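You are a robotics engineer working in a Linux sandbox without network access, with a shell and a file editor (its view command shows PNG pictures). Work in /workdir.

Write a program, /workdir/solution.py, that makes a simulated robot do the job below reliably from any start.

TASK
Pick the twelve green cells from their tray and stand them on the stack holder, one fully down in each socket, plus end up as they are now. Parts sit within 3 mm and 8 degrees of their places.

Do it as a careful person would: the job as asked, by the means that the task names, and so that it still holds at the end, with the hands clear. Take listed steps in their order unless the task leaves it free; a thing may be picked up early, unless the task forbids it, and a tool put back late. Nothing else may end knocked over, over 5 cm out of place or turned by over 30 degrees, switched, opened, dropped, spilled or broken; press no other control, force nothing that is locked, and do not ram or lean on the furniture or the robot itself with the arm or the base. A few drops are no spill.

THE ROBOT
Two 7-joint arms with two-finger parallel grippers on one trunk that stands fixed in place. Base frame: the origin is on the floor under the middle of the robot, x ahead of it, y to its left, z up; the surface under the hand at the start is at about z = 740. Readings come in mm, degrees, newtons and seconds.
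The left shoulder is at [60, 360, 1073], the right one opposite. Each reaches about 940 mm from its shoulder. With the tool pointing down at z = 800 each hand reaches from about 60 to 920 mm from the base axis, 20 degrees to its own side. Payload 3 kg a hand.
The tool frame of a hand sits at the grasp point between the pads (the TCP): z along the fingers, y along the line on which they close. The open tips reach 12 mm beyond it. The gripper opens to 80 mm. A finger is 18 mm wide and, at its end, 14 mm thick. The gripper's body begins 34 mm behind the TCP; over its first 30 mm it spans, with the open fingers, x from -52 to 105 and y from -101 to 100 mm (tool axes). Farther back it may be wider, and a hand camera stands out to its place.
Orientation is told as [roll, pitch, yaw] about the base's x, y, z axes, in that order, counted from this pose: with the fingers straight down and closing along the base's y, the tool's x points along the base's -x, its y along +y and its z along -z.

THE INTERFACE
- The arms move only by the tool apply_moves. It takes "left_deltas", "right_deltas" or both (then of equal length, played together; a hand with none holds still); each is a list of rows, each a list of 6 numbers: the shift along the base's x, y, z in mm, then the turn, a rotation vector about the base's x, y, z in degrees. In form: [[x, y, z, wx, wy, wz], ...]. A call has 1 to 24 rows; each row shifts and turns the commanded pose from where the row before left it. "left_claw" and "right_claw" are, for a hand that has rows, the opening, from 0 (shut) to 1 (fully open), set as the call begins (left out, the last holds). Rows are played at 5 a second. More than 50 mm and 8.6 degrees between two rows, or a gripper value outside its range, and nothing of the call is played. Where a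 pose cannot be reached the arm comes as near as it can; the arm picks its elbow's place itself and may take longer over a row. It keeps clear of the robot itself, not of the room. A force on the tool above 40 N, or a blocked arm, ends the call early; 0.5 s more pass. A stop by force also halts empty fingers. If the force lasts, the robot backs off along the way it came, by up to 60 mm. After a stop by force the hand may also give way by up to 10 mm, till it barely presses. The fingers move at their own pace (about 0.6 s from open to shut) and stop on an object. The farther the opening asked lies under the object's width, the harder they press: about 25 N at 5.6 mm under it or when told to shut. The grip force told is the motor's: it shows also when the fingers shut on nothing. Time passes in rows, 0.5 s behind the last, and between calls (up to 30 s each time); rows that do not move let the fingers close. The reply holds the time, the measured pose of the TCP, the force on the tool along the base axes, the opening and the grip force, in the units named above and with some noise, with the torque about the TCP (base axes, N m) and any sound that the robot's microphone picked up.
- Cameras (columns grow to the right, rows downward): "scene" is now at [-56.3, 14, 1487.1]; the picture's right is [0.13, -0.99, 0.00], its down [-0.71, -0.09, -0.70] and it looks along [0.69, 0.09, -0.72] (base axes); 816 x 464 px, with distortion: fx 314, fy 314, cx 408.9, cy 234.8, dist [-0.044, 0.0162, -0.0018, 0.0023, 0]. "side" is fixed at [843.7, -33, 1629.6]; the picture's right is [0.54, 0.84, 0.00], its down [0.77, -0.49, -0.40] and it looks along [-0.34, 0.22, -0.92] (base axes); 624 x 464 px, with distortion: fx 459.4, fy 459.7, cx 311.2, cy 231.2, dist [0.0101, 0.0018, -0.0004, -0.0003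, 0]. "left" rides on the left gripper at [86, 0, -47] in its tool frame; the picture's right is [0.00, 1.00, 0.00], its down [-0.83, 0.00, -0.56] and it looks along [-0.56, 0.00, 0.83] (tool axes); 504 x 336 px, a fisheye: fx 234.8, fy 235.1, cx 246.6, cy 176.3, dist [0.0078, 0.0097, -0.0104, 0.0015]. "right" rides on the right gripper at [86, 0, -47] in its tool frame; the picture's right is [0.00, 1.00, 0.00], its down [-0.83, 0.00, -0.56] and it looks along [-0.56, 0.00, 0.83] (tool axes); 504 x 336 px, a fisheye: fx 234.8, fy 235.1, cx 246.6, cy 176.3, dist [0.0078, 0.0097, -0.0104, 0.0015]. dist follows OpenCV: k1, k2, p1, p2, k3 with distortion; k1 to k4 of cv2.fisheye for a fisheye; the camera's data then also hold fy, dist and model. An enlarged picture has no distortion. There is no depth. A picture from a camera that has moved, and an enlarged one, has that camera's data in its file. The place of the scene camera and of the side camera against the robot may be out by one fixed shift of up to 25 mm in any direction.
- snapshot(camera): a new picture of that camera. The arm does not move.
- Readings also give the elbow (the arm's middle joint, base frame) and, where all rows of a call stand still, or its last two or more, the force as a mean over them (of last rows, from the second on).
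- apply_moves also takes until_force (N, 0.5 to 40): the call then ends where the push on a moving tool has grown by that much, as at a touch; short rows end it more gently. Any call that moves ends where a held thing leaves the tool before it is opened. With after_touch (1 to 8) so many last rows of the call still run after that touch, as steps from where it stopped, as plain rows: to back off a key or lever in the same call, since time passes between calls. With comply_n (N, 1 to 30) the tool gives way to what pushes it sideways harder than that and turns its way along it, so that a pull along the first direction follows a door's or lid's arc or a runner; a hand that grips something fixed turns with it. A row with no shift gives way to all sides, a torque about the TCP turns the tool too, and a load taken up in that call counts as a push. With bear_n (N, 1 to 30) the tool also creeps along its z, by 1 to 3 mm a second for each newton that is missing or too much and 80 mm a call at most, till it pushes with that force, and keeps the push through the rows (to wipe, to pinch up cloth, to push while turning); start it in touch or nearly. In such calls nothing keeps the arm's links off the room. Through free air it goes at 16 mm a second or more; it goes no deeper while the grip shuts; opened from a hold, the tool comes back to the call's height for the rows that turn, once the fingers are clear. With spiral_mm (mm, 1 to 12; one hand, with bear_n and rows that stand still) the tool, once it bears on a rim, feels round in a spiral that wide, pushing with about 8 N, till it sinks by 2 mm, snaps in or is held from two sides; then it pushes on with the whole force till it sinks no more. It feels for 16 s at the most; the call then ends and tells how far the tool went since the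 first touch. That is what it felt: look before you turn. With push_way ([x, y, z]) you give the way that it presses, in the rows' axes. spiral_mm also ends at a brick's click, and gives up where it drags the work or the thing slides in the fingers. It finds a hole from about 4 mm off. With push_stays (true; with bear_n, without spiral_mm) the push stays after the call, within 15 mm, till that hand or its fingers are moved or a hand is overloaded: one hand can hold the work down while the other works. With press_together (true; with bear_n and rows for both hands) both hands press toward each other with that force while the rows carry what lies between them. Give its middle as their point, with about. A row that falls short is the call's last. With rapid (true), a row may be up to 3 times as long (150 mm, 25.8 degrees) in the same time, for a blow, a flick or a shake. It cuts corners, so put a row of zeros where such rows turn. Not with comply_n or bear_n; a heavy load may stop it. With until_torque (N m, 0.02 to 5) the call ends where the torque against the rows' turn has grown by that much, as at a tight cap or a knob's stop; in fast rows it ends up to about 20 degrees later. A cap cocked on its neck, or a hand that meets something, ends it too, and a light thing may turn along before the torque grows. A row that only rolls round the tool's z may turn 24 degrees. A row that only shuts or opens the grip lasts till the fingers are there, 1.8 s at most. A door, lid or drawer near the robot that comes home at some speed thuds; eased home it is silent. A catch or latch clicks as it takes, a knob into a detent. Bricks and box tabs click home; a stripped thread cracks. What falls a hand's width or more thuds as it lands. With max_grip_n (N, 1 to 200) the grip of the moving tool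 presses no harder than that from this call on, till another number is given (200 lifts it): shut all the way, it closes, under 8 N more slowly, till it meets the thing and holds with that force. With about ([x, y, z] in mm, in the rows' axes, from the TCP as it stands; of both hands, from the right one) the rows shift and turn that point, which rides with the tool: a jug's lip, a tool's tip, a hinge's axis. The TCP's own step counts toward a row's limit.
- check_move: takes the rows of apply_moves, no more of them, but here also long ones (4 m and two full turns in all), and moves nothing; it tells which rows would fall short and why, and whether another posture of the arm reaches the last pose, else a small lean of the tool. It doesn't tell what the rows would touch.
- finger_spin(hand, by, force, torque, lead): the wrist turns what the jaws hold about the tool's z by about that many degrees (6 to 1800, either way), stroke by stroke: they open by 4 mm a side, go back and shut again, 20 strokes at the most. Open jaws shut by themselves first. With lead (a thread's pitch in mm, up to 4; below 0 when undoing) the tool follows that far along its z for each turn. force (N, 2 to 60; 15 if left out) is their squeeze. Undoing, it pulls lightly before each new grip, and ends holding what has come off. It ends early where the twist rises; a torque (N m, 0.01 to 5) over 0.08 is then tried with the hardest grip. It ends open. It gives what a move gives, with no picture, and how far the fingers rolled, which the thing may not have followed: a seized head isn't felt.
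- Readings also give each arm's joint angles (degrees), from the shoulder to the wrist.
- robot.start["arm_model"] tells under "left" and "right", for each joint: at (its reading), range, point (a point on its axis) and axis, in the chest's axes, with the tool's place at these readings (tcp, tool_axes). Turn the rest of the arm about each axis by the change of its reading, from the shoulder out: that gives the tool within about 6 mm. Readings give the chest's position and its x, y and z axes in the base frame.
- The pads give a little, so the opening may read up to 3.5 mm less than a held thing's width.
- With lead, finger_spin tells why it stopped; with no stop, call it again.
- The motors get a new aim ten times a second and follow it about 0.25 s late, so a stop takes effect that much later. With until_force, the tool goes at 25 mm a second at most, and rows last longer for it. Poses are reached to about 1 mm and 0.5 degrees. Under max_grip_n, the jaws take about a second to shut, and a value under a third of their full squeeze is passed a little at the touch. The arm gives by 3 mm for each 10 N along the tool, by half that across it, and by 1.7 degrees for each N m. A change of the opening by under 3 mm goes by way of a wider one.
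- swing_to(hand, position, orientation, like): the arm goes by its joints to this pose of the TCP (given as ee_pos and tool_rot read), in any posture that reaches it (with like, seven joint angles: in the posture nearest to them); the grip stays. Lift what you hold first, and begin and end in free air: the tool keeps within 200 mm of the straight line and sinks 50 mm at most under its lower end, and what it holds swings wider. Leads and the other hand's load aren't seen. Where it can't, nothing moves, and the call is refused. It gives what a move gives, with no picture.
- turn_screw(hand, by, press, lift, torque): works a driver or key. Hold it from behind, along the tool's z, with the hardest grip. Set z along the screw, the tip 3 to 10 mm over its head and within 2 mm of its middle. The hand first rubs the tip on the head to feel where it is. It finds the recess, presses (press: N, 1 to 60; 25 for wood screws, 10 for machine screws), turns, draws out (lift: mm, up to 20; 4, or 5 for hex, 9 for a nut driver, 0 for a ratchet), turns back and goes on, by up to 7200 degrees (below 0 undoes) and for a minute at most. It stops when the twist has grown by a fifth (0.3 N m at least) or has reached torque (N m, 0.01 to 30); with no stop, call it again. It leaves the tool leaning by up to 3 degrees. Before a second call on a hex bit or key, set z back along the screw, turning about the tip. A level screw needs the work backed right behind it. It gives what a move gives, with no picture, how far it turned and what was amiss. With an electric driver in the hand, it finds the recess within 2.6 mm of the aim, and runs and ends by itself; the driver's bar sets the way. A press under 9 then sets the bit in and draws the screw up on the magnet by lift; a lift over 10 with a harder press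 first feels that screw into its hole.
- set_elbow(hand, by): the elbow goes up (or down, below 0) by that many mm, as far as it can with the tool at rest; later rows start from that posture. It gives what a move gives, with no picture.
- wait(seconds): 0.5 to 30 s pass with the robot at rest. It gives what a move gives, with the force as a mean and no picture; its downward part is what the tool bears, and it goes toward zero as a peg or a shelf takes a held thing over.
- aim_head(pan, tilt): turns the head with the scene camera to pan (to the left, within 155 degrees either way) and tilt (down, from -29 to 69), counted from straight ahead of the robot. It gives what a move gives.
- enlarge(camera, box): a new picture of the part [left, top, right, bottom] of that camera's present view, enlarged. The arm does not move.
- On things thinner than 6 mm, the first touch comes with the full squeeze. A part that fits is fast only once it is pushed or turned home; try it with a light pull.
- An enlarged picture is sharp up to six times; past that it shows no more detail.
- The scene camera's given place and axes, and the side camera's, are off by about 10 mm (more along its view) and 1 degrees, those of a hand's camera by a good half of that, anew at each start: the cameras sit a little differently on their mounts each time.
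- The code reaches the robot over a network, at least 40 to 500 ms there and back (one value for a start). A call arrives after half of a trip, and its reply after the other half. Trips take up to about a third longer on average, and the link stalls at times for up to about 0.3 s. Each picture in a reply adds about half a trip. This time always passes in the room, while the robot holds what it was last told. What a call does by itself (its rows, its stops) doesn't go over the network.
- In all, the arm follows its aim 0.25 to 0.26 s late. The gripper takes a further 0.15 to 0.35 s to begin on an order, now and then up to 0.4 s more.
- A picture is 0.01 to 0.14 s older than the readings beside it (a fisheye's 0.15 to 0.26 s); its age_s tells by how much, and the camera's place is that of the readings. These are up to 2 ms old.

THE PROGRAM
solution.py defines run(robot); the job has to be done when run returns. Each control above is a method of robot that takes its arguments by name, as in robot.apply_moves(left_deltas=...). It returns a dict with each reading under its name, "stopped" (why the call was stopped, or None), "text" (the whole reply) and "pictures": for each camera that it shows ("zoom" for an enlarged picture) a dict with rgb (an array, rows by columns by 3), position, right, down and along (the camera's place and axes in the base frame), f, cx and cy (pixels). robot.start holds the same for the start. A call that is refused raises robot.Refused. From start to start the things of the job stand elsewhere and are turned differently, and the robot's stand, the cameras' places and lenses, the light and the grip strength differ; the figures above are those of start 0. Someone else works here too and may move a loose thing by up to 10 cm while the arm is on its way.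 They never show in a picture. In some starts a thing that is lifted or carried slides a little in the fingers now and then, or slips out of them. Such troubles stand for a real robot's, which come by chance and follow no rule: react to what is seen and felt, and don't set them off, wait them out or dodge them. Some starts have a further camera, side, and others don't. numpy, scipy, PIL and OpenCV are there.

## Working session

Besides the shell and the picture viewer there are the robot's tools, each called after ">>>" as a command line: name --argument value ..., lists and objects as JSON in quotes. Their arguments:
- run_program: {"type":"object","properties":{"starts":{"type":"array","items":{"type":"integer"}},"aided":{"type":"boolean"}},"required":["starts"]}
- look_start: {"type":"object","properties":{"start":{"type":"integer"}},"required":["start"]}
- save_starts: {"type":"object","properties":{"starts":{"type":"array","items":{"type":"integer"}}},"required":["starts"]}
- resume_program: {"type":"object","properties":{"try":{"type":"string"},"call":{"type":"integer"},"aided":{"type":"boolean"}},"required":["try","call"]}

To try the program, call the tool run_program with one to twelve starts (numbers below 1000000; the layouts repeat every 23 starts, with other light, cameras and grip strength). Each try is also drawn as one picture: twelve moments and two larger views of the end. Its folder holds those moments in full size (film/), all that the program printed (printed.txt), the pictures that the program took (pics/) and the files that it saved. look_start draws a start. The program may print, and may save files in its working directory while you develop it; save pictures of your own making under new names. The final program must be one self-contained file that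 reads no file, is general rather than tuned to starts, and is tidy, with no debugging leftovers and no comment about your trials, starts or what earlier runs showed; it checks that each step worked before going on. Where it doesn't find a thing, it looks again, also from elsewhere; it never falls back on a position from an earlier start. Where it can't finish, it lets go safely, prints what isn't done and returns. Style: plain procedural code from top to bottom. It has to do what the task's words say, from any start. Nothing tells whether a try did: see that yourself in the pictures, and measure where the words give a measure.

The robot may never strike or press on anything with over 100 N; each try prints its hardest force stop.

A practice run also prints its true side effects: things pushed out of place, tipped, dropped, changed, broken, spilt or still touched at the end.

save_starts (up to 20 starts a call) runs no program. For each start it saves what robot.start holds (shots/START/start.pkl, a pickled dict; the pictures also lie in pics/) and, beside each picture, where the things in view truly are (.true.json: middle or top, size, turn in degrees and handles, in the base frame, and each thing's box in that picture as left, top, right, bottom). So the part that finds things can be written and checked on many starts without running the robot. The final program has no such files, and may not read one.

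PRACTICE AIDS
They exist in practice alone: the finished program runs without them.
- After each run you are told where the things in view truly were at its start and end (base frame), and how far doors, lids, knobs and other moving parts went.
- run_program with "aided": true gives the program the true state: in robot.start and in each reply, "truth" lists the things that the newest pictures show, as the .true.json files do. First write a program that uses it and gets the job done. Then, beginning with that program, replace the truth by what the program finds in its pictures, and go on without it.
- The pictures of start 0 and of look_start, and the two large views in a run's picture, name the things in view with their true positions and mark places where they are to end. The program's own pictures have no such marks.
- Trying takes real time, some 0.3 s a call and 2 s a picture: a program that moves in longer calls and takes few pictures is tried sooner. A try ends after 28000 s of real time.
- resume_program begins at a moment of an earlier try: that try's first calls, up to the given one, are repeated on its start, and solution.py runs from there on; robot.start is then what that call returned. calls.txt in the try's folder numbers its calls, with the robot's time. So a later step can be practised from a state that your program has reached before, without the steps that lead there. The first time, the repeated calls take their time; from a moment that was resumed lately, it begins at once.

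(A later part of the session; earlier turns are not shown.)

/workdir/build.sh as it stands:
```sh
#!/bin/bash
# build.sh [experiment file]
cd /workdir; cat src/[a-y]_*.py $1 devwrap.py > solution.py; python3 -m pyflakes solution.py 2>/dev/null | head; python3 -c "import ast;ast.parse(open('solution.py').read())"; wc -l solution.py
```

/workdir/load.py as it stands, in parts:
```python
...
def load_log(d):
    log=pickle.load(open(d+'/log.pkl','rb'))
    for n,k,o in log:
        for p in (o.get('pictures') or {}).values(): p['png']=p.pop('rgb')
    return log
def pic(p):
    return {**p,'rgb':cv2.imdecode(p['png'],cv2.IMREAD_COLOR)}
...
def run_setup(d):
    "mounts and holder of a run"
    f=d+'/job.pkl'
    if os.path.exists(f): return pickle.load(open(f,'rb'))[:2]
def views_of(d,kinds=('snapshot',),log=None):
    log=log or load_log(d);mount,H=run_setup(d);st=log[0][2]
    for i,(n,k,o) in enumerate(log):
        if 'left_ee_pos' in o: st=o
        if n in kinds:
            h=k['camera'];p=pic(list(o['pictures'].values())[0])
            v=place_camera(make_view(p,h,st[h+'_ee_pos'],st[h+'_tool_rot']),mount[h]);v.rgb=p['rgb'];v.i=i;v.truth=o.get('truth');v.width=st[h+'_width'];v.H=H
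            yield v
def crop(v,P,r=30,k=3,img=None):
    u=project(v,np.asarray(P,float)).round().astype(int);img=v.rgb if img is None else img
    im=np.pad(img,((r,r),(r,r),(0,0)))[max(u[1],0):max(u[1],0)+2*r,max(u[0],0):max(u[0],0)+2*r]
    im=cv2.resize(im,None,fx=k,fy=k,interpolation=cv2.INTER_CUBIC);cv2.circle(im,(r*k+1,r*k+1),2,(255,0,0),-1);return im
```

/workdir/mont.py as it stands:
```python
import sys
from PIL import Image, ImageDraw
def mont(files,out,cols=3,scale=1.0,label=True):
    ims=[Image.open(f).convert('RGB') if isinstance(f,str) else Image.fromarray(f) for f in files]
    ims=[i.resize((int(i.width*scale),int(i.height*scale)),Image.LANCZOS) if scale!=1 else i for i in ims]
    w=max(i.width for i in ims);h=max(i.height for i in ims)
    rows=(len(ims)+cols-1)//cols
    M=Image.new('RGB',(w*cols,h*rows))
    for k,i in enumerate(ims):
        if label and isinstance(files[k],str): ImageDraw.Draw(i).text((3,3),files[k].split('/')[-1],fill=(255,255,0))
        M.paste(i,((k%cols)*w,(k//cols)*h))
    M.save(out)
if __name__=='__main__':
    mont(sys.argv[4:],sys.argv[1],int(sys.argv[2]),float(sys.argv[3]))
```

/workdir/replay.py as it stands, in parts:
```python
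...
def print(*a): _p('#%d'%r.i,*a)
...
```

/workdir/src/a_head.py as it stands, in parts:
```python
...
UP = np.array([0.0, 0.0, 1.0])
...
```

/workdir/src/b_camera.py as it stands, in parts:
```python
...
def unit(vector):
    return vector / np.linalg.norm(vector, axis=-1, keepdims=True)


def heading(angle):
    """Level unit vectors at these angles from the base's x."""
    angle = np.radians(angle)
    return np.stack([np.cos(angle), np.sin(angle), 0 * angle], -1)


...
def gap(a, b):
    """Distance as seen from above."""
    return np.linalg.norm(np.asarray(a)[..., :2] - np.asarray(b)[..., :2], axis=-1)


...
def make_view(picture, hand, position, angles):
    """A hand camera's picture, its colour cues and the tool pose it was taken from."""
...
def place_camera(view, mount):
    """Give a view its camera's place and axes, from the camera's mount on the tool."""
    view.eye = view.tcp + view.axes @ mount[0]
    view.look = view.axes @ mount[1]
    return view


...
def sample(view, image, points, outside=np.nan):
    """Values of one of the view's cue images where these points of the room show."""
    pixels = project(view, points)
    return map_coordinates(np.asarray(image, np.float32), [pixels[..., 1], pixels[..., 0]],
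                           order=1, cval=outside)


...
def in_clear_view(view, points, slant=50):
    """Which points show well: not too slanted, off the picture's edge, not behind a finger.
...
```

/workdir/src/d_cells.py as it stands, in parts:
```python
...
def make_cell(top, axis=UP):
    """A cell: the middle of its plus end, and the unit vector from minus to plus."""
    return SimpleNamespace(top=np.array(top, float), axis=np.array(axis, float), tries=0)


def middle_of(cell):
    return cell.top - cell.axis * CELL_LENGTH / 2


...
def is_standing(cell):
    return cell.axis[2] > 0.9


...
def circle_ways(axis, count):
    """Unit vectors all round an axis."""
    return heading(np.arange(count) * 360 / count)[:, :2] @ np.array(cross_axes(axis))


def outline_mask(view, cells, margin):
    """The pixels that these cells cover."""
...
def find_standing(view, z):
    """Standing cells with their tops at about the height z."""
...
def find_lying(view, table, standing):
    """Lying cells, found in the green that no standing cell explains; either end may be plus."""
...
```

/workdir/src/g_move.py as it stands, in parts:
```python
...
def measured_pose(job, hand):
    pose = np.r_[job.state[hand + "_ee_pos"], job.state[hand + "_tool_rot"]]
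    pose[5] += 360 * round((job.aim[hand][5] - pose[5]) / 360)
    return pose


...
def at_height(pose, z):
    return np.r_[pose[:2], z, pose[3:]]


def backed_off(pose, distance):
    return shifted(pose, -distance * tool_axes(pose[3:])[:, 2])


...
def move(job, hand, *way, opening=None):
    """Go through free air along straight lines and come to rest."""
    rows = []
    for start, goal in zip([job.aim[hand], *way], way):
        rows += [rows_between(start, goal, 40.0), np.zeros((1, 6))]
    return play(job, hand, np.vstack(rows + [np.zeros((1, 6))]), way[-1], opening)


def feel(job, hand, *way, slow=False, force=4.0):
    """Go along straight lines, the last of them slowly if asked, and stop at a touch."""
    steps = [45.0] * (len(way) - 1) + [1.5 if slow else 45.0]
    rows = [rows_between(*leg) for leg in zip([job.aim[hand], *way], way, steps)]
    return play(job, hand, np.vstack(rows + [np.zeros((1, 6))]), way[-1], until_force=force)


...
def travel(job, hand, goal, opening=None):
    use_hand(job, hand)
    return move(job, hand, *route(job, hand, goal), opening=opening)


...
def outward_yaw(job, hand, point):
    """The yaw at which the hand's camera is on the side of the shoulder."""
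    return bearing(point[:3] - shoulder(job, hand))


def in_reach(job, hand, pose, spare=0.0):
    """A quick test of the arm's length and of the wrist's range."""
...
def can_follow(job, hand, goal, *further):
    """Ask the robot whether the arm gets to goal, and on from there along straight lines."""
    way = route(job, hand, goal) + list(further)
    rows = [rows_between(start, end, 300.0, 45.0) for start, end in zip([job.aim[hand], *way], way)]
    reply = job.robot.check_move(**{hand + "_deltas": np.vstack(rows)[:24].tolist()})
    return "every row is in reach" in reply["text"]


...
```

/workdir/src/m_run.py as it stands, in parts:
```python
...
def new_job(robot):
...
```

View /workdir/runs/012_start9/film.png

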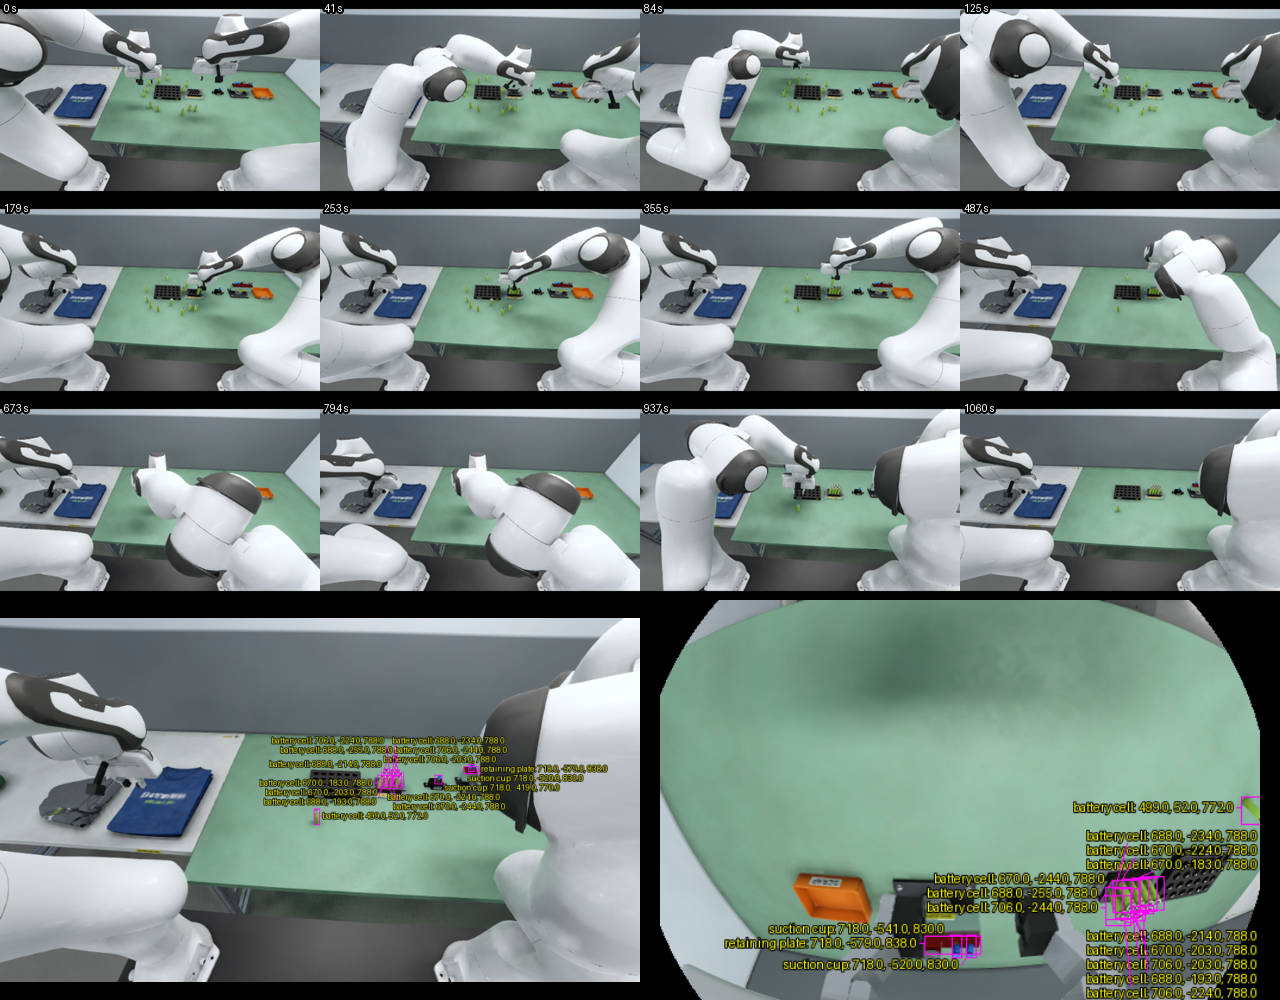

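```bash
cd /workdir && cat > t14.py <<'E'
exec(open('load.py').read())
import sys
from mont import mont
d=sys.argv[1];want=[int(a) for a in sys.argv[2:]]
ims=[]
for v in views_of(d,('snapshot','enlarge')):
    if v.i in want:
        im=cv2.resize(v.rgb,(504,336)) if v.rgb.shape[0]!=v.rgb.shape[1] else cv2.resize(v.rgb,(336,336))
        im=im.copy();cv2.putText(im,str(v.i),(5,20),0,.6,(255,255,0),2);ims.append(im)
mont(ims,'/tmp/m.png',3)
E
python3 - <<'E'
exec(open('/workdir/load.py').read())
log=load_log('/workdir/runs/012_start9')
print([(i,n[0]) for i,(n,k,o) in enumerate(log) if n in('snapshot','enlarge')][:120])
E
cat t8.py
```

```text
[(3, 'e'), (5, 'e'), (7, 'e'), (9, 'e'), (11, 'e'), (16, 'e'), (19, 'e'), (21, 'e'), (24, 's'), (26, 's'), (28, 's'), (31, 's'), (33, 's'), (35, 's'), (39, 's'), (42, 'e'), (48, 's'), (49, 'e'), (57, 's'), (60, 'e'), (66, 's'), (67, 'e'), (74, 's'), (75, 'e'), (79, 'e'), (84, 's'), (87, 'e'), (92, 'e'), (100, 'e'), (103, 's'), (106, 'e'), (110, 'e'), (117, 'e'), (120, 's'), (123, 'e'), (128, 'e'), (137, 'e'), (140, 's'), (143, 'e'), (148, 'e'), (154, 'e'), (157, 's'), (158, 'e'), (161, 'e'), (164, 's'), (167, 'e'), (171, 'e'), (179, 'e'), (182, 's'), (185, 'e'), (190, 'e'), (197, 'e'), (200, 's'), (203, 'e'), (207, 'e'), (215, 'e'), (218, 's'), (221, 's'), (224, 'e'), (228, 'e'), (234, 'e'), (237, 's'), (240, 's'), (243, 'e'), (248, 's'), (249, 'e'), (258, 's'), (259, 'e'), (262, 'e'), (266, 's'), (269, 'e'), (274, 's'), (275, 'e'), (283, 's'), (286, 's'), (289, 'e'), (293, 'e'), (301, 'e'), (303, 's'), (306, 's'), (309, 's'), (312, 'e'), (316, 'e'), (319, 'e'), (322, 's'), (323, 'e'), (329, 'e'), (332, 's'), (335, 'e'), (339, 'e'), (348, 'e'), (352, 's'), (355, 'e'), (361, 's'), (362, 'e'), (370, 's'), (373, 'e'), (378, 'e'), (381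, 'e'), (384, 'e'), (388, 's'), (389, 'e'), (395, 'e'), (398, 's'), (401, 'e'), (405, 'e'), (408, 'e'), (411, 'e'), (415, 's'), (416, 'e'), (422, 'e'), (425, 's'), (428, 'e'), (432, 'e'), (439, 'e'), (442, 's'), (447, 's'), (448, 'e'), (451, 'e'), (454, 's')]
exec(open('load.py').read())
from mont import mont
import sys
ims=[];tot=0;nm=nf=0
for d in sys.argv[1:]:
    s=int(d.split('start')[1])%23
    C=np.array([t['centre'] for t in truth(s) if t['name']=='battery cell' and t['centre'][2]>760])
    for v in views_of(d):
        if v.i>36: break
        S=find_standing(v,805)
        for c in C:
            if in_clear_view(v,c+[0,0,33],45):
                tot+=1
                if not any(gap(c,k.top)<8 for k in S): print(d,v.i,'miss',c);ims.append(crop(v,c+[0,0,33]));nm+=1
        for k in S:
            if gap(C,k.top).min()>8: print(d,v.i,'fp',k.top);ims.append(crop(v,k.top));nf+=1
print(tot,nm,nf)
if ims:mont(ims[:40],'pics/m.png',8)
```

```bash
cd /workdir && python3 t14.py runs/012_start9 26 74 154 157 218 237 258 301 348
```

```text
(no output)
```

View /tmp/m.png

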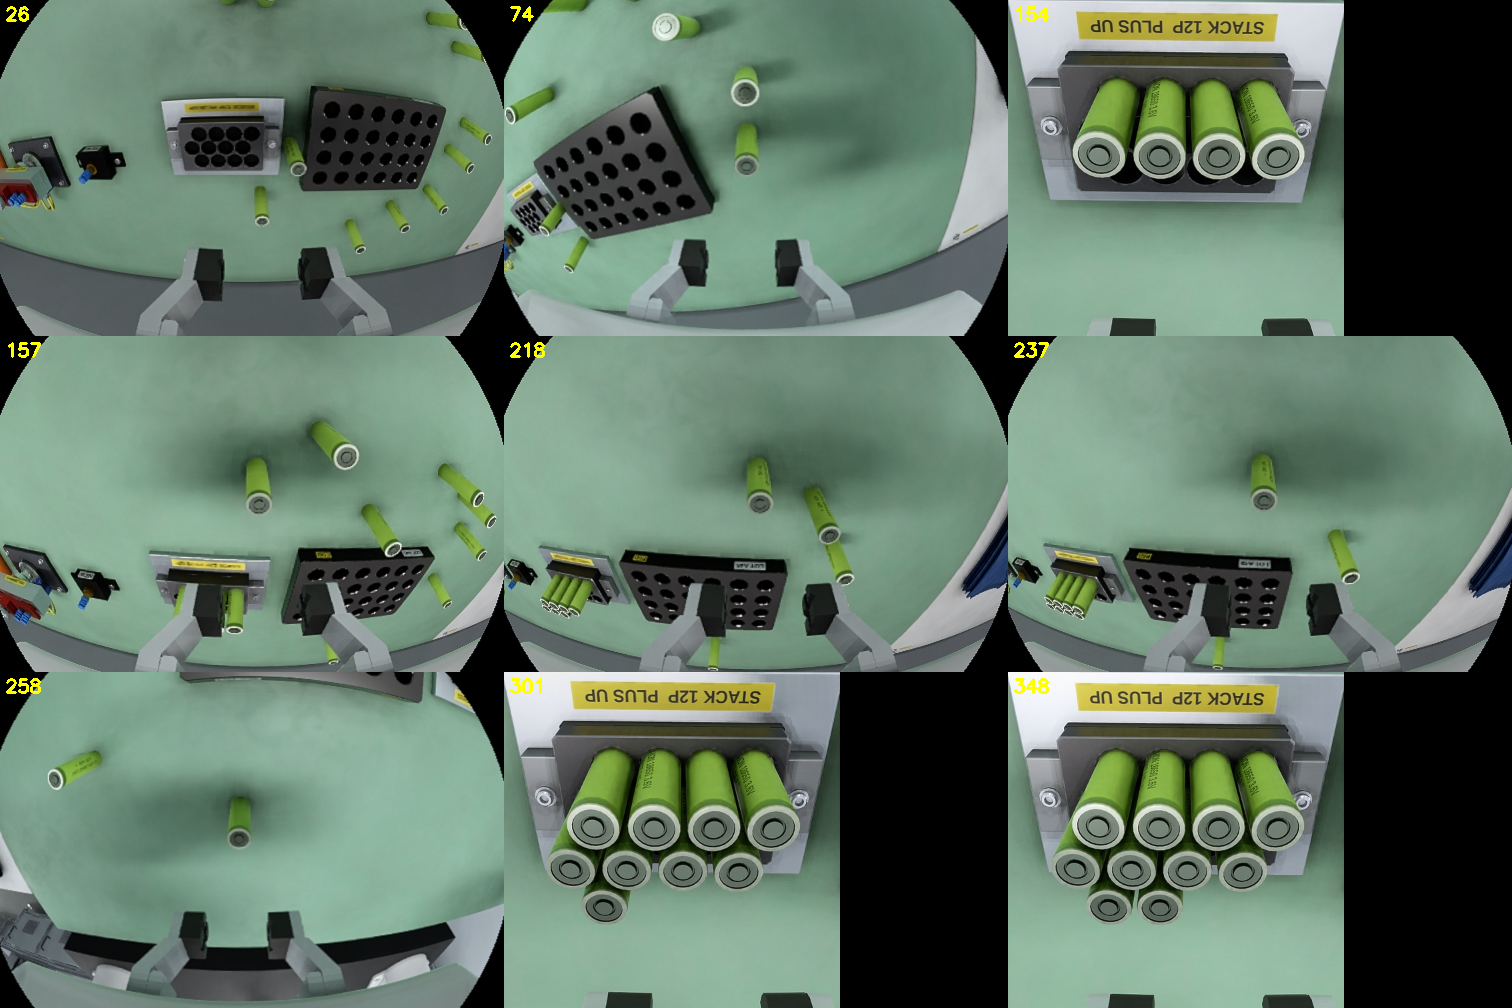

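```bash
cd /workdir && cat > mkset.py <<'E'
"""python3 mkset.py 012 ... : collects snapshots with truth into /tmp/set_NNN.pkl"""
exec(open('load.py').read())
import sys
for r in sys.argv[1:]:
    out=[]
    for d in sorted(glob.glob('/workdir/runs/%s_*'%r)):
        log=load_log(d);mount,H=run_setup(d);st=log[0][2]
        for i,(n,k,o) in enumerate(log):
            if 'left_ee_pos' in o: st=o
            if n in('snapshot','enlarge'):
                h=k['camera'];p=list(o['pictures'].values())[0]
                out.append(dict(d=d.split('/')[-1],i=i,n=n,h=h,p=p,pos=st[h+'_ee_pos'],rot=st[h+'_tool_rot'],w=st[h+'_width'],mount=mount[h],H=H,truth=[t for t in (o.get('truth') or []) if t['name']=='battery cell']))
    pickle.dump(out,open('/workdir/sets/%s.pkl'%r,'wb'));print(r,len(out),sum(e['n']=='snapshot' for e in out))
E
mkdir -p sets; python3 mkset.py 011 012; nproc; python3 - <<'E'
import pickle
S=pickle.load(open('/workdir/sets/012.pkl','rb'))
for e in S:
    if e['d']=='012_start5' and e['i'] in(120,121,176): print(e['i'],e['n'],len(e['truth']),[t for t in e['truth'] if t['centre'][2]<760 or t['centre'][2]>800][:2])
print([t for t in S[10]['truth']][:1])
E
```

```text
011 427 227
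012 1164 432
2
120 snapshot 12 [{'name': 'battery cell', 'centre': [603.0, -30.0, 749.0], 'size': [18.0, 18.0, 65.0], 'yaw': 45.0, 'tilt': 90, 'foot_top_z': [739.0, 760.0]}]
121 enlarge 12 [{'name': 'battery cell', 'centre': [603.0, -30.0, 749.0], 'size': [18.0, 18.0, 65.0], 'yaw': 45.0, 'tilt': 90, 'foot_top_z': [739.0, 760.0]}]
176 enlarge 12 [{'name': 'battery cell', 'centre': [540.0, -339.0, 883.0], 'size': [18.0, 18.0, 65.0], 'yaw': -21.0, 'tilt': 180, 'foot_top_z': [851.0, 916.0]}]
[{'name': 'battery cell', 'centre': [734.0, 125.0, 772.0], 'size': [18.0, 18.0, 65.0], 'yaw': 92.0, 'tilt': 0, 'foot_top_z': [740.0, 805.0]}]
```

```bash
cd /workdir && grep -v "no grip right \[ 790" runs/012_start5/dev.txt | cut -c1-170 | sed -n 14,110p; python3 - <<'E'
import pickle
S=pickle.load(open('/workdir/sets/012.pkl','rb'))
last={}
for e in S:
    odd=[(t['centre'],t['tilt']) for t in e['truth'] if t['tilt']>3]
    if odd!=last.get(e['d'],[]): print(e['d'],e['i'],odd)
    last[e['d']]=odd
E
```

```text
#89 take right stand [586.5 -71.  804.9] fit [0.6 1.  0.7] 0.9 [ 0.  0. 69.]
#96 held [ 0.4  0.  -7.1] change [-0.6 -0.3  0.3] [-0.3  0.2  0. ] 0.85
#98 put stand [ 560.  -180.   772.4] [ 0. -0. 60.] off by [-0.8 -0.8  0.4]
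#100 no grip right [582.  -8. 749.] [-0.7  0.7  0. ]
#106 take right stand [580.  -33.  804.9] fit [-0.5  0.2  1. ] 0.9 [ 0.  0. 32.]
#113 held [-0.2 -0.  -7.2] change [-0.9 -0.3  0.5] [-0.3 -0.4  0. ] 0.87
#115 put stand [ 500.  -160.   772.4] [-0. -0. 24.] off by [0.  0.1 0.6]
#121 polarity 0.35 -0.02
#121 lying [580.9  -7.  749. ] [-0.71  0.7  -0.  ] 1.0
#121 no grip after look right [581.  -7. 749.] [-0.7  0.7 -0. ]
#125 polarity 0.35 0.0
#125 lying [580.2  -7.1 749.1] [-0.71  0.7  -0.  ] 1.0
#125 no grip after look right [580.  -7. 749.] [-0.7  0.7 -0. ]
#131 take right stand [561.6  59.8 804.9] fit [-0.9 -0.   0.8] 0.99 [ 0.  0. 40.]
#138 held [ 0.1 -0.  -7.9] change [-0.6 -0.4  0.3] [-0.1 -0.1  0. ] 0.88
#140 put stand [440.  -20.  772.4] [-0. -0. 42.] off by [-1.3  0.7  0.6]
#146 polarity 0.36 -0.01
#146 lying [580.6  -7.2 748.9] [-0.71  0.7  -0.  ] 1.0
#149 take right lay [580.6  -7.2 748.9] fit [-0.1 -0.1  0.5] 1.0 [  0.  15. -45.]
#156 held [46.3  0.2 18.8] change [ 0.  -0.4 -0.4] [ 0.1 -0.2 -0.5] 0.97
#158 put lay [ 540.  -320.   748.9] [ -0.  15. -70.] off by [-0.1  0.8  0.6]
#164 polarity 0.01 0.26
#164 lying [ 553.7 -353.4  748.8] [ 0.35 -0.94 -0.  ] 0.57
#168 take right stand [ 553.7 -353.4  748.8] fit [-2.   4.8  0.8] 0.75 [  0. -17. 110.]
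#176 held [12.6 -0.   3.1] change [-3.2 -0.3  2.4] [ 0.1 -0.8  0.4] 0.92
#178    [call 178 apply_moves stopped: stopped in row 4 (right hand): the arm was blocked (hand on something outside); the commanded pose is now the measured one]
#178 put stand [ 540.  -340.   772.4] [ -3.  73. -16.] off by [ 5.5  7.2 12.2]
#181   spot not free [ 500. -380.  772.]
#186 held [ 9.4 -0.4  5.5] change [-0.8 -0.   0.6] [0.1 0.1 0.3] 0.88
#187    [call 187 apply_moves stopped: stopped in row 6 (right hand): the force on the tool passed its limit at 40 N (the readings are from after the stop); the commanded
#188    [call 188 apply_moves stopped: stopped in row 1 (right hand): the arm was blocked (hand on something outside); the commanded pose is now the measured one]
#188 put stand [ 500.  -400.   772.4] [ -3.  73. -23.] off by [ 2.1 -2.  47.1]
#188   not done stopped in row 1 (right hand): the arm was blocked (hand on something outside); the commanded pose is now the measured one 17.2 [ 510. -405.  846.   -2.  
#189    [call 189 apply_moves stopped: stopped in row 1 (right hand): the arm was blocked (hand on something outside); the commanded pose is now the measured one]
#191    [call 191 apply_moves stopped: stopped in row 2 (right hand): the arm was blocked; the commanded pose is now the measured one]
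#197 take right insert [ 661.  -241.   804.9] fit [-0.4 -0.1  0.8] 0.99 [0. 0. 1.]
#202 held [-0.  -0.   4.2] change [-0.6 -0.3 -0.1] [-0.1 -0.9  0. ] 0.87
#206   socket straight [ 0.   0.1 -6.1  0.   0.1 -0.1] deepest -4.4 True
#210 seated 1 t 352.3
#216 take right insert [ 559.  -181.4  804.9] fit [-0.7  0.1  1.3] 0.98 [ 0.  0. -0.]
#221 held [0.7 0.1 3.7] change [-0.3 -0.4  0.4] [ 0.1 -0.8  0. ] 0.82
#226   socket 1.5 [ 0.3 -0.5 -5.8  0.   0.3 -0.1] deepest -4.4 True
#230 seated 2 t 381.8
#236 take right insert [ 500.7 -160.5  804.9] fit [-0.9  0.2  0.3] 0.98 [0. 0. 4.]
#240 held [-0.7  0.1  3.8] change [-0.1 -0.3  2.4] [ 0.4 -0.3  0. ] 0.9
#243   socket straight [ 0.8  0.1 -7.3  0.2  0.1  0.1] deepest -6.8 True
#247 seated 3 t 407.1
#253 take right insert [439.4 -19.8 804.9] fit [-1.5  0.2  1.4] 0.92 [0. 0. 2.]
#258 held [0.6 0.2 4.1] change [-0.8 -0.4  0.6] [ 0. -1.  0.] 0.86
#263   socket 1.5 [ 0.2 -0.1 -6.   0.2  0.  -0.2] deepest -5.0 True
#267 seated 4 t 437.7
#273 take right insert [552.1 119.1 804.9] fit [-0.1  0.1  0.7] 0.98 [0. 0. 4.]
#277 held [-0.1  0.   3.6] change [-0.8 -0.2  0. ] [-0.1  0.3  0. ] 0.87
#282   socket 1.5 [ 1.5 -0.7 -5.7 -0.1 -0.3 -0.3] deepest -4.2 True
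#286 seated 5 t 467.7
#292 take right insert [467.4  45.2 804.9] fit [-0.9  0.2  1.3] 0.97 [  0.   0. -15.]
#296 held [-0.1 -0.   3.6] change [-1.  -0.2  0.7] [-0.1  0.4  0. ] 0.87
#300   socket straight [ 0.3 -0.2 -5.4 -0.1  0.  -0.3] deepest -4.9 True
#304 seated 6 t 494.6
#307 not there right
#313 take right insert [548.6 189.8 804.9] fit [-0.1  0.4  0.7] 0.97 [ 0.  0. 18.]
#318 held [-0.2  0.1  4.2] change [-0.3 -0.2 -0.3] [0.3 0.6 0. ] 0.86
#322   socket straight [ 0.4 -0.4 -5.1  0.  -0.2 -0.3] deepest -4.3 True
#326 seated 7 t 526.3
#330 not there left
#330 search 1
#338 polarity -0.01 0.24
#338 lying [ 364.3 -420.3  748.9] [-0.99 -0.13 -0.  ] 0.59
#343 take right lay [ 364.3 -420.3  748.9] fit [ 4.1  0.5 -0.4] 0.78 [0. 0. 7.]
#344   missed stopped in row 3 (right hand): the force on the tool changed by as much as was asked; the commanded pose now lies on the row's line, as far along as the too
#349 not there right
#355 take right insert [572.9 231.1 804.9] fit [-0.8  0.3  1. ] 0.97 [ 0.  0. -1.]
#359 held [0.5 0.  3.8] change [-0.6 -0.3  0.4] [-0.1  0.4  0. ] 0.84
#365   socket 2.5 [ 0.1  1.2 -4.8 -0.  -0.6 -0.4] deepest -4.7 True
#368 seated 8 t 605.2
#373 polarity 0.34 0.0
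#373 lying [ 433.6 -410.5  749. ] [ 0.99  0.13 -0.  ] 1.0
#377 take right stand [ 433.6 -410.5  749. ] fit [-0.3 -0.4  0.8] 0.99 [  0. -17. 187.]
#382    [call 382 apply_moves stopped: stopped in row 8 (right hand): the held thing left the tool; the commanded pose is now the measured one]
#382   not done stopped in row 8 (right hand): the held thing left the tool; the commanded pose is now the measured one 0.0 [ 423. -412.  904.    0.  -17.  181.]
#391 take right insert [ 429.1 -411.9  804.9] fit [-1.2  0.3  0.8] 0.97 [0. 0. 2.]
#396 held [-0.6 -0.2  3.3] change [-0.5 -0.   0.2] [-0.1 -0.1  0. ] 0.86
#401   socket 1.5 [-0.4 -1.5 -4.5  0.6 -0.2 -0.1] deepest -4.1 True
#404 seated 9 t 663.3
#411 take right stand [822.4 -94.1 804.9] fit [ 0.3 -0.2  1.1] 0.96 [  0.  10. 199.]
#419 held [  1.6   0.2 -10.5] change [-0.9 -0.5  0.7] [-0.3 -0.7 -0.1] 0.88
#421 put stand [ 800.  -200.   772.4] [ -0.  10. 192.] off by [ 0.6 -0.5  0.4]
#430 take right insert [ 800.9 -200.7  804.9] fit [-0.6 -0.   1.2] 0.91 [0. 0. 2.]
#435 held [0.5 0.  4.6] change [-0.4 -0.2  0.4] [ 0.1 -0.2  0. ] 0.84
#439   socket straight [-0.2 -0.3 -3.9 -0.2  0.1  0.2] deepest -5.6 True
#442 seated 9 t 724.1
#442 search 1
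#447 not there right
#454 take right stand [797.9  -2.1 804.9] fit [-1.3 -0.1  0.8] 0.73 [  0.  10. 206.]
#461 held [ 1.8  0.1 -9.6] change [-1.  -0.4  0.2] [-0.2 -0.5 -0. ] 0.88
#463 put stand [580.  -60.  772.4] [ -0.   9. 210.] off by [-0.3  0.6  0.2]
#465 no grip right [ 704. -157.  749.] [0.6 0.8 0. ]
012_start16 3 [([593.0, -152.0, 749.0], 90)]
012_start16 64 [([501.0, -301.0, 900.0], 90)]
012_start16 72 [([499.0, -300.0, 749.0], 90)]
012_start16 135 [([509.0, -318.0, 896.0], 90)]
012_start16 137 []
012_start5 83 [([603.0, -30.0, 749.0], 90)]
012_start5 155 [([540.0, -320.0, 897.0], 90)]
012_start5 163 [([540.0, -319.0, 749.0], 90)]
012_start5 174 [([568.0, -345.0, 897.0], 90)]
012_start5 176 [([540.0, -339.0, 883.0], 180)]
012_start5 181 [([503.0, -382.0, 883.0], 179)]
012_start5 184 [([503.0, -401.0, 883.0], 179)]
012_start5 186 [([502.0, -401.0, 884.0], 179)]
012_start5 194 [([402.0, -415.0, 749.0], 90)]
012_start5 385 []
```

```bash
cd /workdir && python3 t14.py runs/012_start5 163 164 168 176 337 338 343 373 377; cp /tmp/m.png /tmp/m1.png;  python3 t14.py runs/012_start16 55 56 72 73 76 100 103 127 137; cp /tmp/m.png /tmp/m2.png
```

```text
(no output)
```

View /tmp/m1.png

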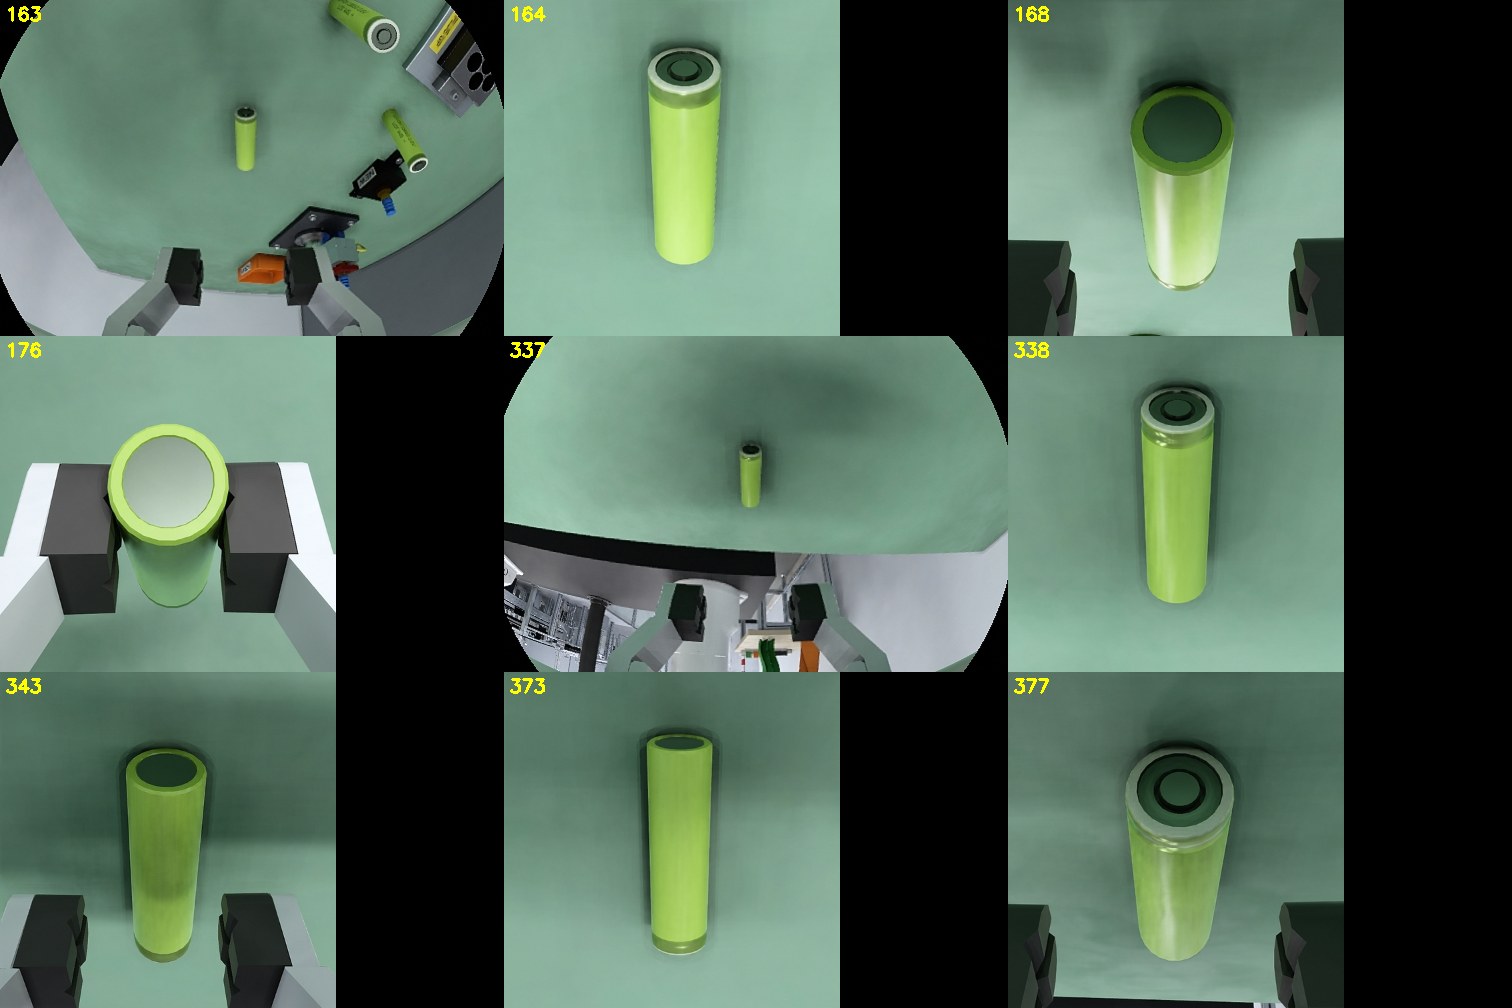

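```bash
cd /workdir && cat >> load.py <<'E'
def entries(runs,kind='snapshot',only=None):
    for r in runs:
        for e in pickle.load(open('/workdir/sets/%s.pkl'%r,'rb')):
            if e['n']==kind and (only is None or only(e)): yield e
def view_of(e):
    p=pic(e['p']);v=place_camera(make_view(p,e['h'],e['pos'],e['rot']),e['mount']);v.rgb=p['rgb'];v.e=e
    return v
def true_cells(e):
    out=[]
    for t in e['truth']:
        c=np.array(t['centre'])
        if t['tilt']<5: out.append(make_cell(c+[0,0,32.7]))
        elif t['tilt']>175: out.append(make_cell(c-[0,0,32.5],-UP))
        else: out.append(make_cell(c+32.5*heading(t['yaw']+90),heading(t['yaw']+90)))
    return out
def occluded(v,c,cells):
    "top hidden by another cell"
    o=[k for k in cells if k is not c and np.linalg.norm(k.top-v.eye)<np.linalg.norm(c.top-v.eye) and k.top[2]>c.top[2]+8]
    return bool(o) and sample(v,outline_mask(v,o,2),c.top+9*circle_ways(UP,8),0).max()>.5
E
cat > t15.py <<'E'
"""standing and lying detection on sets"""
exec(open('load.py').read())
from mont import mont
import sys,collections
from multiprocessing import Pool
def one(e):
    v=view_of(e);T=true_cells(e);z=e['H'][2]+35;res=[]
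    high=[c for c in T if c.top[2]>815]
    hidden=outline_mask(v,high,3.0)
    S=[c for c in find_standing(v,z) if sample(v,hidden,c.top[None])<.5]
    n=0
    for c in T:
        if is_standing(c) and c.top[2]<812 and in_clear_view(v,c.top,45) and sample(v,hidden,c.top[None])<.5:
            n+=1
            if not any(gap(c.top,k.top)<8 for k in S): res.append(('miss',c.top.round(),crop(v,c.top)))
    for k in S:
        if not any(gap(c.top,k.top)<8 and is_standing(c) for c in T): res.append(('fp',k.top.round(),crop(v,k.top)))
    st=[c for c in T if is_standing(c) and c.top[2]<812 and not in_clear_view(v,c.top,45)]
    Ly=find_lying(v,z-65,high+S+st)
    for k in Ly:
        if not any(gap(middle_of(c),middle_of(k))<12 and not is_standing(c) for c in T): res.append(('lfp',middle_of(k).round(),crop(v,middle_of(k))))
    for c in T:
        if not is_standing(c) and c.top[2]<760 and in_clear_view(v,middle_of(c),44) and not any(gap(middle_of(c),middle_of(k))<12 for k in Ly): res.append(('lmiss',middle_of(c).round(),crop(v,middle_of(c))))
    return e['d'],e['i'],n,res
if __name__=='__main__':
    R=Pool(2).map(one,list(entries(sys.argv[1:])))
    cnt=collections.Counter((d,r[0]) for d,i,n,res in R for r in res);print(sum(r[2] for r in R),dict(cnt))
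    ims=[];seen=collections.Counter()
    for d,i,n,res in R:
        for k,p,im in res:
            key=(d,k,tuple((p[:2]/30).round()));seen[key]+=1
            if seen[key]>1: continue
            im=im.copy();cv2.putText(im,'%s %s #%d'%(k,d.replace('_start','/'),i),(2,12),0,.42,(255,255,0),1);cv2.putText(im,str(p[:2]),(2,175),0,.42,(255,255,0),1);ims.append(im)
    if ims: mont(ims[:48],'/tmp/m.png',8)
E
time python3 t15.py 012
```

```text
612 {('012_start20', 'fp'): 1, ('012_start5', 'lfp'): 12, ('012_start5', 'fp'): 1, ('012_start5', 'miss'): 11, ('012_start8', 'lfp'): 1, ('012_start9', 'miss'): 35, ('012_start9', 'lfp'): 38}
real	1m38.536s
user	2m56.638s
sys	0m7.147s
```

View /tmp/m.png

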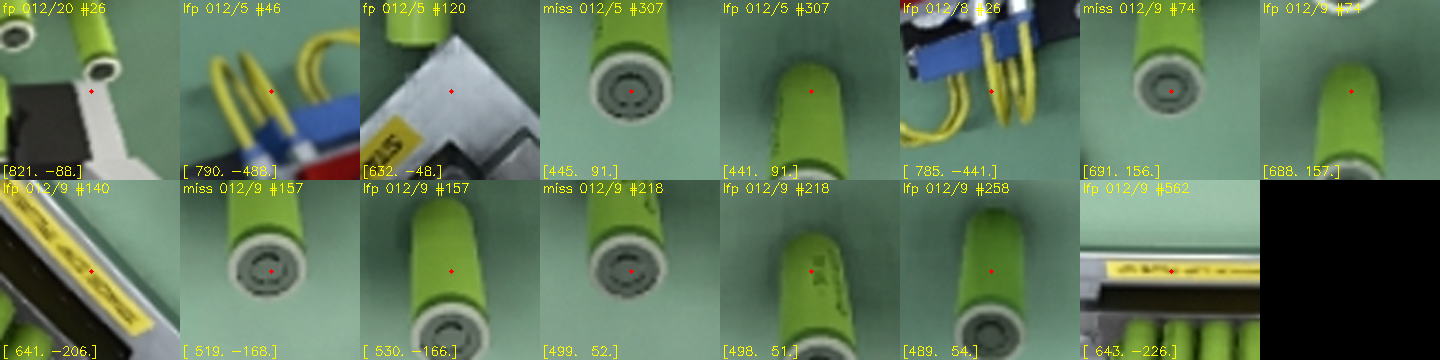

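```bash
cd /workdir && cat > t16.py <<'E'
exec(open('load.py').read())
import sys,collections
D=collections.defaultdict(lambda:collections.defaultdict(list))
for e in entries(sys.argv[1:]):
    v=view_of(e);T=true_cells(e);rgb=cv2.GaussianBlur(v.rgb.astype(np.float32),(0,0),.6)+8
    ch=[rgb[...,k] for k in range(3)]
    S=lambda P:np.array([sample(v,c,P) for c in ch])
    r,g,b=ch;y,rd=1-b/g,r/g;gr=(rd<.88)&(y<.35)&(g>50);mat=np.array([np.median(rd[gr]),np.median(1-y[gr])])
    D[e['d']]['mat'].append(mat)
    for c in T:
        if is_standing(c) and c.top[2]<812 and in_clear_view(v,c.top,45) and not occluded(v,c,T):
            W=circle_ways(UP,16)
            for n,P in(('ring',c.top+8.1*W),('disc',c.top+5*W),('flank',c.top+9*unit((v.eye-c.top)*[1,1,0])-np.linspace(15,50,6)[:,None]*UP)):
                if n=='flank' and gap(c.top,v.eye)<40: continue
                s=S(P);D[e['d']][n].append([np.median(s[0]/s[1]),np.median(s[2]/s[1])]/mat)
    H=e['H'];P=H[:3]+[-47,0,-24]+np.linspace(-25,25,9)[:,None]*[0,1,0]
    if in_clear_view(v,P[4],45) and v.eye[0]<P[0,0]+30:
        s=S(P);k=np.argmin(s[2]/s[1])
        if s[2,k]/s[1,k]<.6: D[e['d']]['yellow'].append([s[0,k]/s[1,k],s[2,k]/s[1,k]]/mat)
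for d,x in D.items():
    print(d[4:].ljust(8),'mat',np.median(x['mat'],0),*[n+' r'+str(np.percentile(np.array(x[n])[:,0],[3,50,97]).round(2))+'b'+str(np.percentile(np.array(x[n])[:,1],[3,97]).round(2)) for n in('ring','flank')],'disc',np.median(x['disc'],0),'yel',np.median(x['yellow'],0) if x['yellow'] else '')
E
python3 t16.py 012 011
```

```text
start1   mat [0.69 0.89] ring r[1.21 1.24 1.27]b[1.03 1.07] flank r[0.88 1.   1.02]b[0.37 0.47] disc [1.14 1.05] yel [1.42 0.48]
start10  mat [0.69 0.94] ring r[1.16 1.2  1.25]b[1.01 1.05] flank r[0.89 0.98 1.02]b[0.41 0.51] disc [1.14 1.04] yel [1.36 0.53]
start15  mat [0.75 0.91] ring r[1.17 1.2  1.23]b[1.   1.06] flank r[0.88 0.94 1.06]b[0.36 0.48] disc [1.16 1.04] yel [1.38 0.46]
start16  mat [0.77 0.88] ring r[1.17 1.19 1.22]b[1.03 1.07] flank r[0.84 0.97 1.01]b[0.37 0.52] disc [1.13 1.04] yel [1.34 0.52]
start2   mat [0.71 0.88] ring r[1.17 1.21 1.24]b[1.03 1.07] flank r[0.93 0.99 1.04]b[0.41 0.52] disc [1.14 1.04] yel [1.37 0.48]
start20  mat [0.79 0.82] ring r[1.17 1.21 1.22]b[1.04 1.08] flank r[0.93 0.99 1.05]b[0.38 0.5 ] disc [1.16 1.04] yel [1.38 0.46]
start3   mat [0.76 0.85] ring r[1.15 1.18 1.22]b[1.03 1.08] flank r[0.9  0.96 0.98]b[0.39 0.51] disc [1.14 1.04] yel [1.36 0.46]
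start4   mat [0.76 0.9 ] ring r[1.17 1.21 1.23]b[1.02 1.06] flank r[0.89 0.96 1.01]b[0.38 0.48] disc [1.16 1.05] yel [1.39 0.46]
start5   mat [0.77 0.87] ring r[1.16 1.19 1.22]b[1.03 1.08] flank r[0.83 0.95 0.98]b[0.38 0.48] disc [1.14 1.04] yel [1.34 0.48]
start6   mat [0.75 0.84] ring r[1.17 1.2  1.24]b[1.04 1.08] flank r[0.91 0.98 1.01]b[0.39 0.49] disc [1.14 1.04] yel [1.38 0.46]
start8   mat [0.75 0.89] ring r[1.16 1.18 1.22]b[1.03 1.06] flank r[0.83 0.95 1.02]b[0.39 0.5 ] disc [1.14 1.04] yel [1.35 0.51]
start9   mat [0.79 0.87] ring r[1.11 1.15 1.2 ]b[1.   1.07] flank r[0.83 0.91 0.97]b[0.39 0.5 ] disc [1.11 1.03] yel [1.33 0.52]
start0   mat [0.72 0.88] ring r[1.18 1.22 1.25]b[1.02 1.07] flank r[0.9  0.99 1.04]b[0.37 0.59] disc [1.15 1.05] yel [1.41 0.48]
start16  mat [0.77 0.88] ring r[1.16 1.19 1.23]b[1.03 1.07] flank r[0.91 0.96 1.01]b[0.39 0.52] disc [1.15 1.04] yel [1.35 0.48]
start2   mat [0.71 0.88] ring r[1.17 1.2  1.24]b[1.03 1.07] flank r[0.93 0.99 1.04]b[0.41 0.53] disc [1.14 1.04] yel [1.35 0.52]
start7   mat [0.72 0.9 ] ring r[1.17 1.21 1.25]b[1.02 1.05] flank r[0.88 0.99 1.03]b[0.4  0.47] disc [1.14 1.05] yel [1.37 0.56]
```

```bash
cd /workdir && cat sub.py && cat > e6.py <<'E'


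def experiment(robot):
    job = new_job(robot); job.holder = np.array([688,-119,770,0.])
    model = robot.start["arm_model"]
    def joints(hand):
        m = model[hand]; J = m["joints"] if isinstance(m, dict) and "joints" in m else m
        return J
    print(str(model["right"])[:600])
    hand = "right"
    for spot, turns in (((470,-420),(-45,-60,-75,-90)), ((470,-650),(45,60,75,90)), ((400,-420),(-60,-90)), ((540,-420),(-75,-90,-105))):
        spot = np.array([*spot, 793.0])
        for turn in turns:
            yaw = outward_yaw(job, hand, spot) + turn
            pose = np.r_[spot, 0, 73, yaw]
            over = np.r_[spot[:2], 905, 0, -17, yaw]
            ok = can_follow(job, hand, over, at_height(pose, 905), pose)
            print(spot, turn, "in_reach", in_reach(job, hand, pose, 25), "follow", ok)
            if ok:
                travel(job, hand, over, opening=18)
                a = move(job, hand, at_height(pose, 905))
                b = feel(job, hand, pose)
                print("   ", a, b, measured_pose(job, hand).round(), np.round(job.state[hand+"_joint angles"]), np.round(job.state[hand+"_elbow"]))
                move(job, hand, backed_off(job.aim[hand], 24), at_height(backed_off(job.aim[hand], 24), 905))
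                move(job, hand, over)
E
./build.sh e6.py
```

```text
def sub(f,a,b):
    f='/workdir/src/'+f;s=open(f).read(); assert s.count(a)==1,(f,s.count(a),a); open(f,'w').write(s.replace(a,b))
def between(f,a,b,new):
    f='/workdir/src/'+f;s=open(f).read(); i=s.index(a); j=s.index(b,i) if b else len(s); open(f,'w').write(s[:i]+new+s[j:])
1249 solution.py
```

>>> run_program --starts '[5]' --aided true

```text
start 5: the program ran to its end; ended at 221 s after 79 calls; force stops 0; side effects: none; picture: runs/013_start5/film.png
truly, at the start (base frame, mm): battery cell middle [467.0, 45.0, 772.0], turned -42.0 degrees; battery cell middle [580.0, -32.0, 772.0], turned 119.0 degrees; battery cell middle [445.0, 91.0, 772.0], turned 164.0 degrees; battery cell middle [552.0, 119.0, 772.0], turned -118.0 degrees; battery cell middle [872.0, 61.0, 772.0], turned 82.0 degrees; battery cell middle [797.0, -2.0, 772.0], turned 135.0 degrees; battery cell middle [573.0, 231.0, 772.0], turned -44.0 degrees; battery cell middle [625.0, -31.0, 772.0], turned 65.0 degrees; battery cell middle [587.0, -70.0, 772.0], turned 83.0 degrees; battery cell middle [767.0, 278.0, 772.0], turned -133.0 degrees; battery cell middle [549.0, 190.0, 772.0], turned 177.0 degrees; battery cell middle [823.0, -95.0, 772.0], turned 108.0 degrees; suction cup middle [718.0, -319.0, 770.0], turned -90.0 degrees; suction cup middle [718.0, -420.0, 830.0], turned -90.0 degrees; suction cup middle [718.0, -441.0, 830.0], turned -90.0 degrees; cell tray middle [688.0, 91.0, 752.0], turned -90.0 degrees
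truly, at the end (base frame, mm): battery cell middle [467.0, 45.0, 772.0], turned -42.0 degrees; battery cell middle [580.0, -32.0, 772.0], turned 119.0 degrees; battery cell middle [445.0, 91.0, 772.0], turned 164.0 degrees; battery cell middle [552.0, 119.0, 772.0], turned -118.0 degrees; battery cell middle [872.0, 61.0, 772.0], turned 82.0 degrees; battery cell middle [797.0, -2.0, 772.0], turned 135.0 degrees; battery cell middle [573.0, 231.0, 772.0], turned -44.0 degrees; battery cell middle [625.0, -31.0, 772.0], turned 65.0 degrees; battery cell middle [587.0, -70.0, 772.0], turned 83.0 degrees; battery cell middle [767.0, 278.0, 772.0], turned -133.0 degrees; battery cell middle [549.0, 190.0, 772.0], turned 177.0 degrees; battery cell middle [823.0, -95.0, 772.0], turned 108.0 degrees; suction cup middle [718.0, -420.0, 830.0], turned -90.0 degrees; suction cup middle [718.0, -441.0, 830.0], turned -90.0 degrees; retaining plate middle [718.0, -479.0, 838.0], turned -90.0 degrees; torn suction cup middle [718.0, -517.0, 830.0], turned -90.0 degrees
calls 80 real s 165 cpu 2
```

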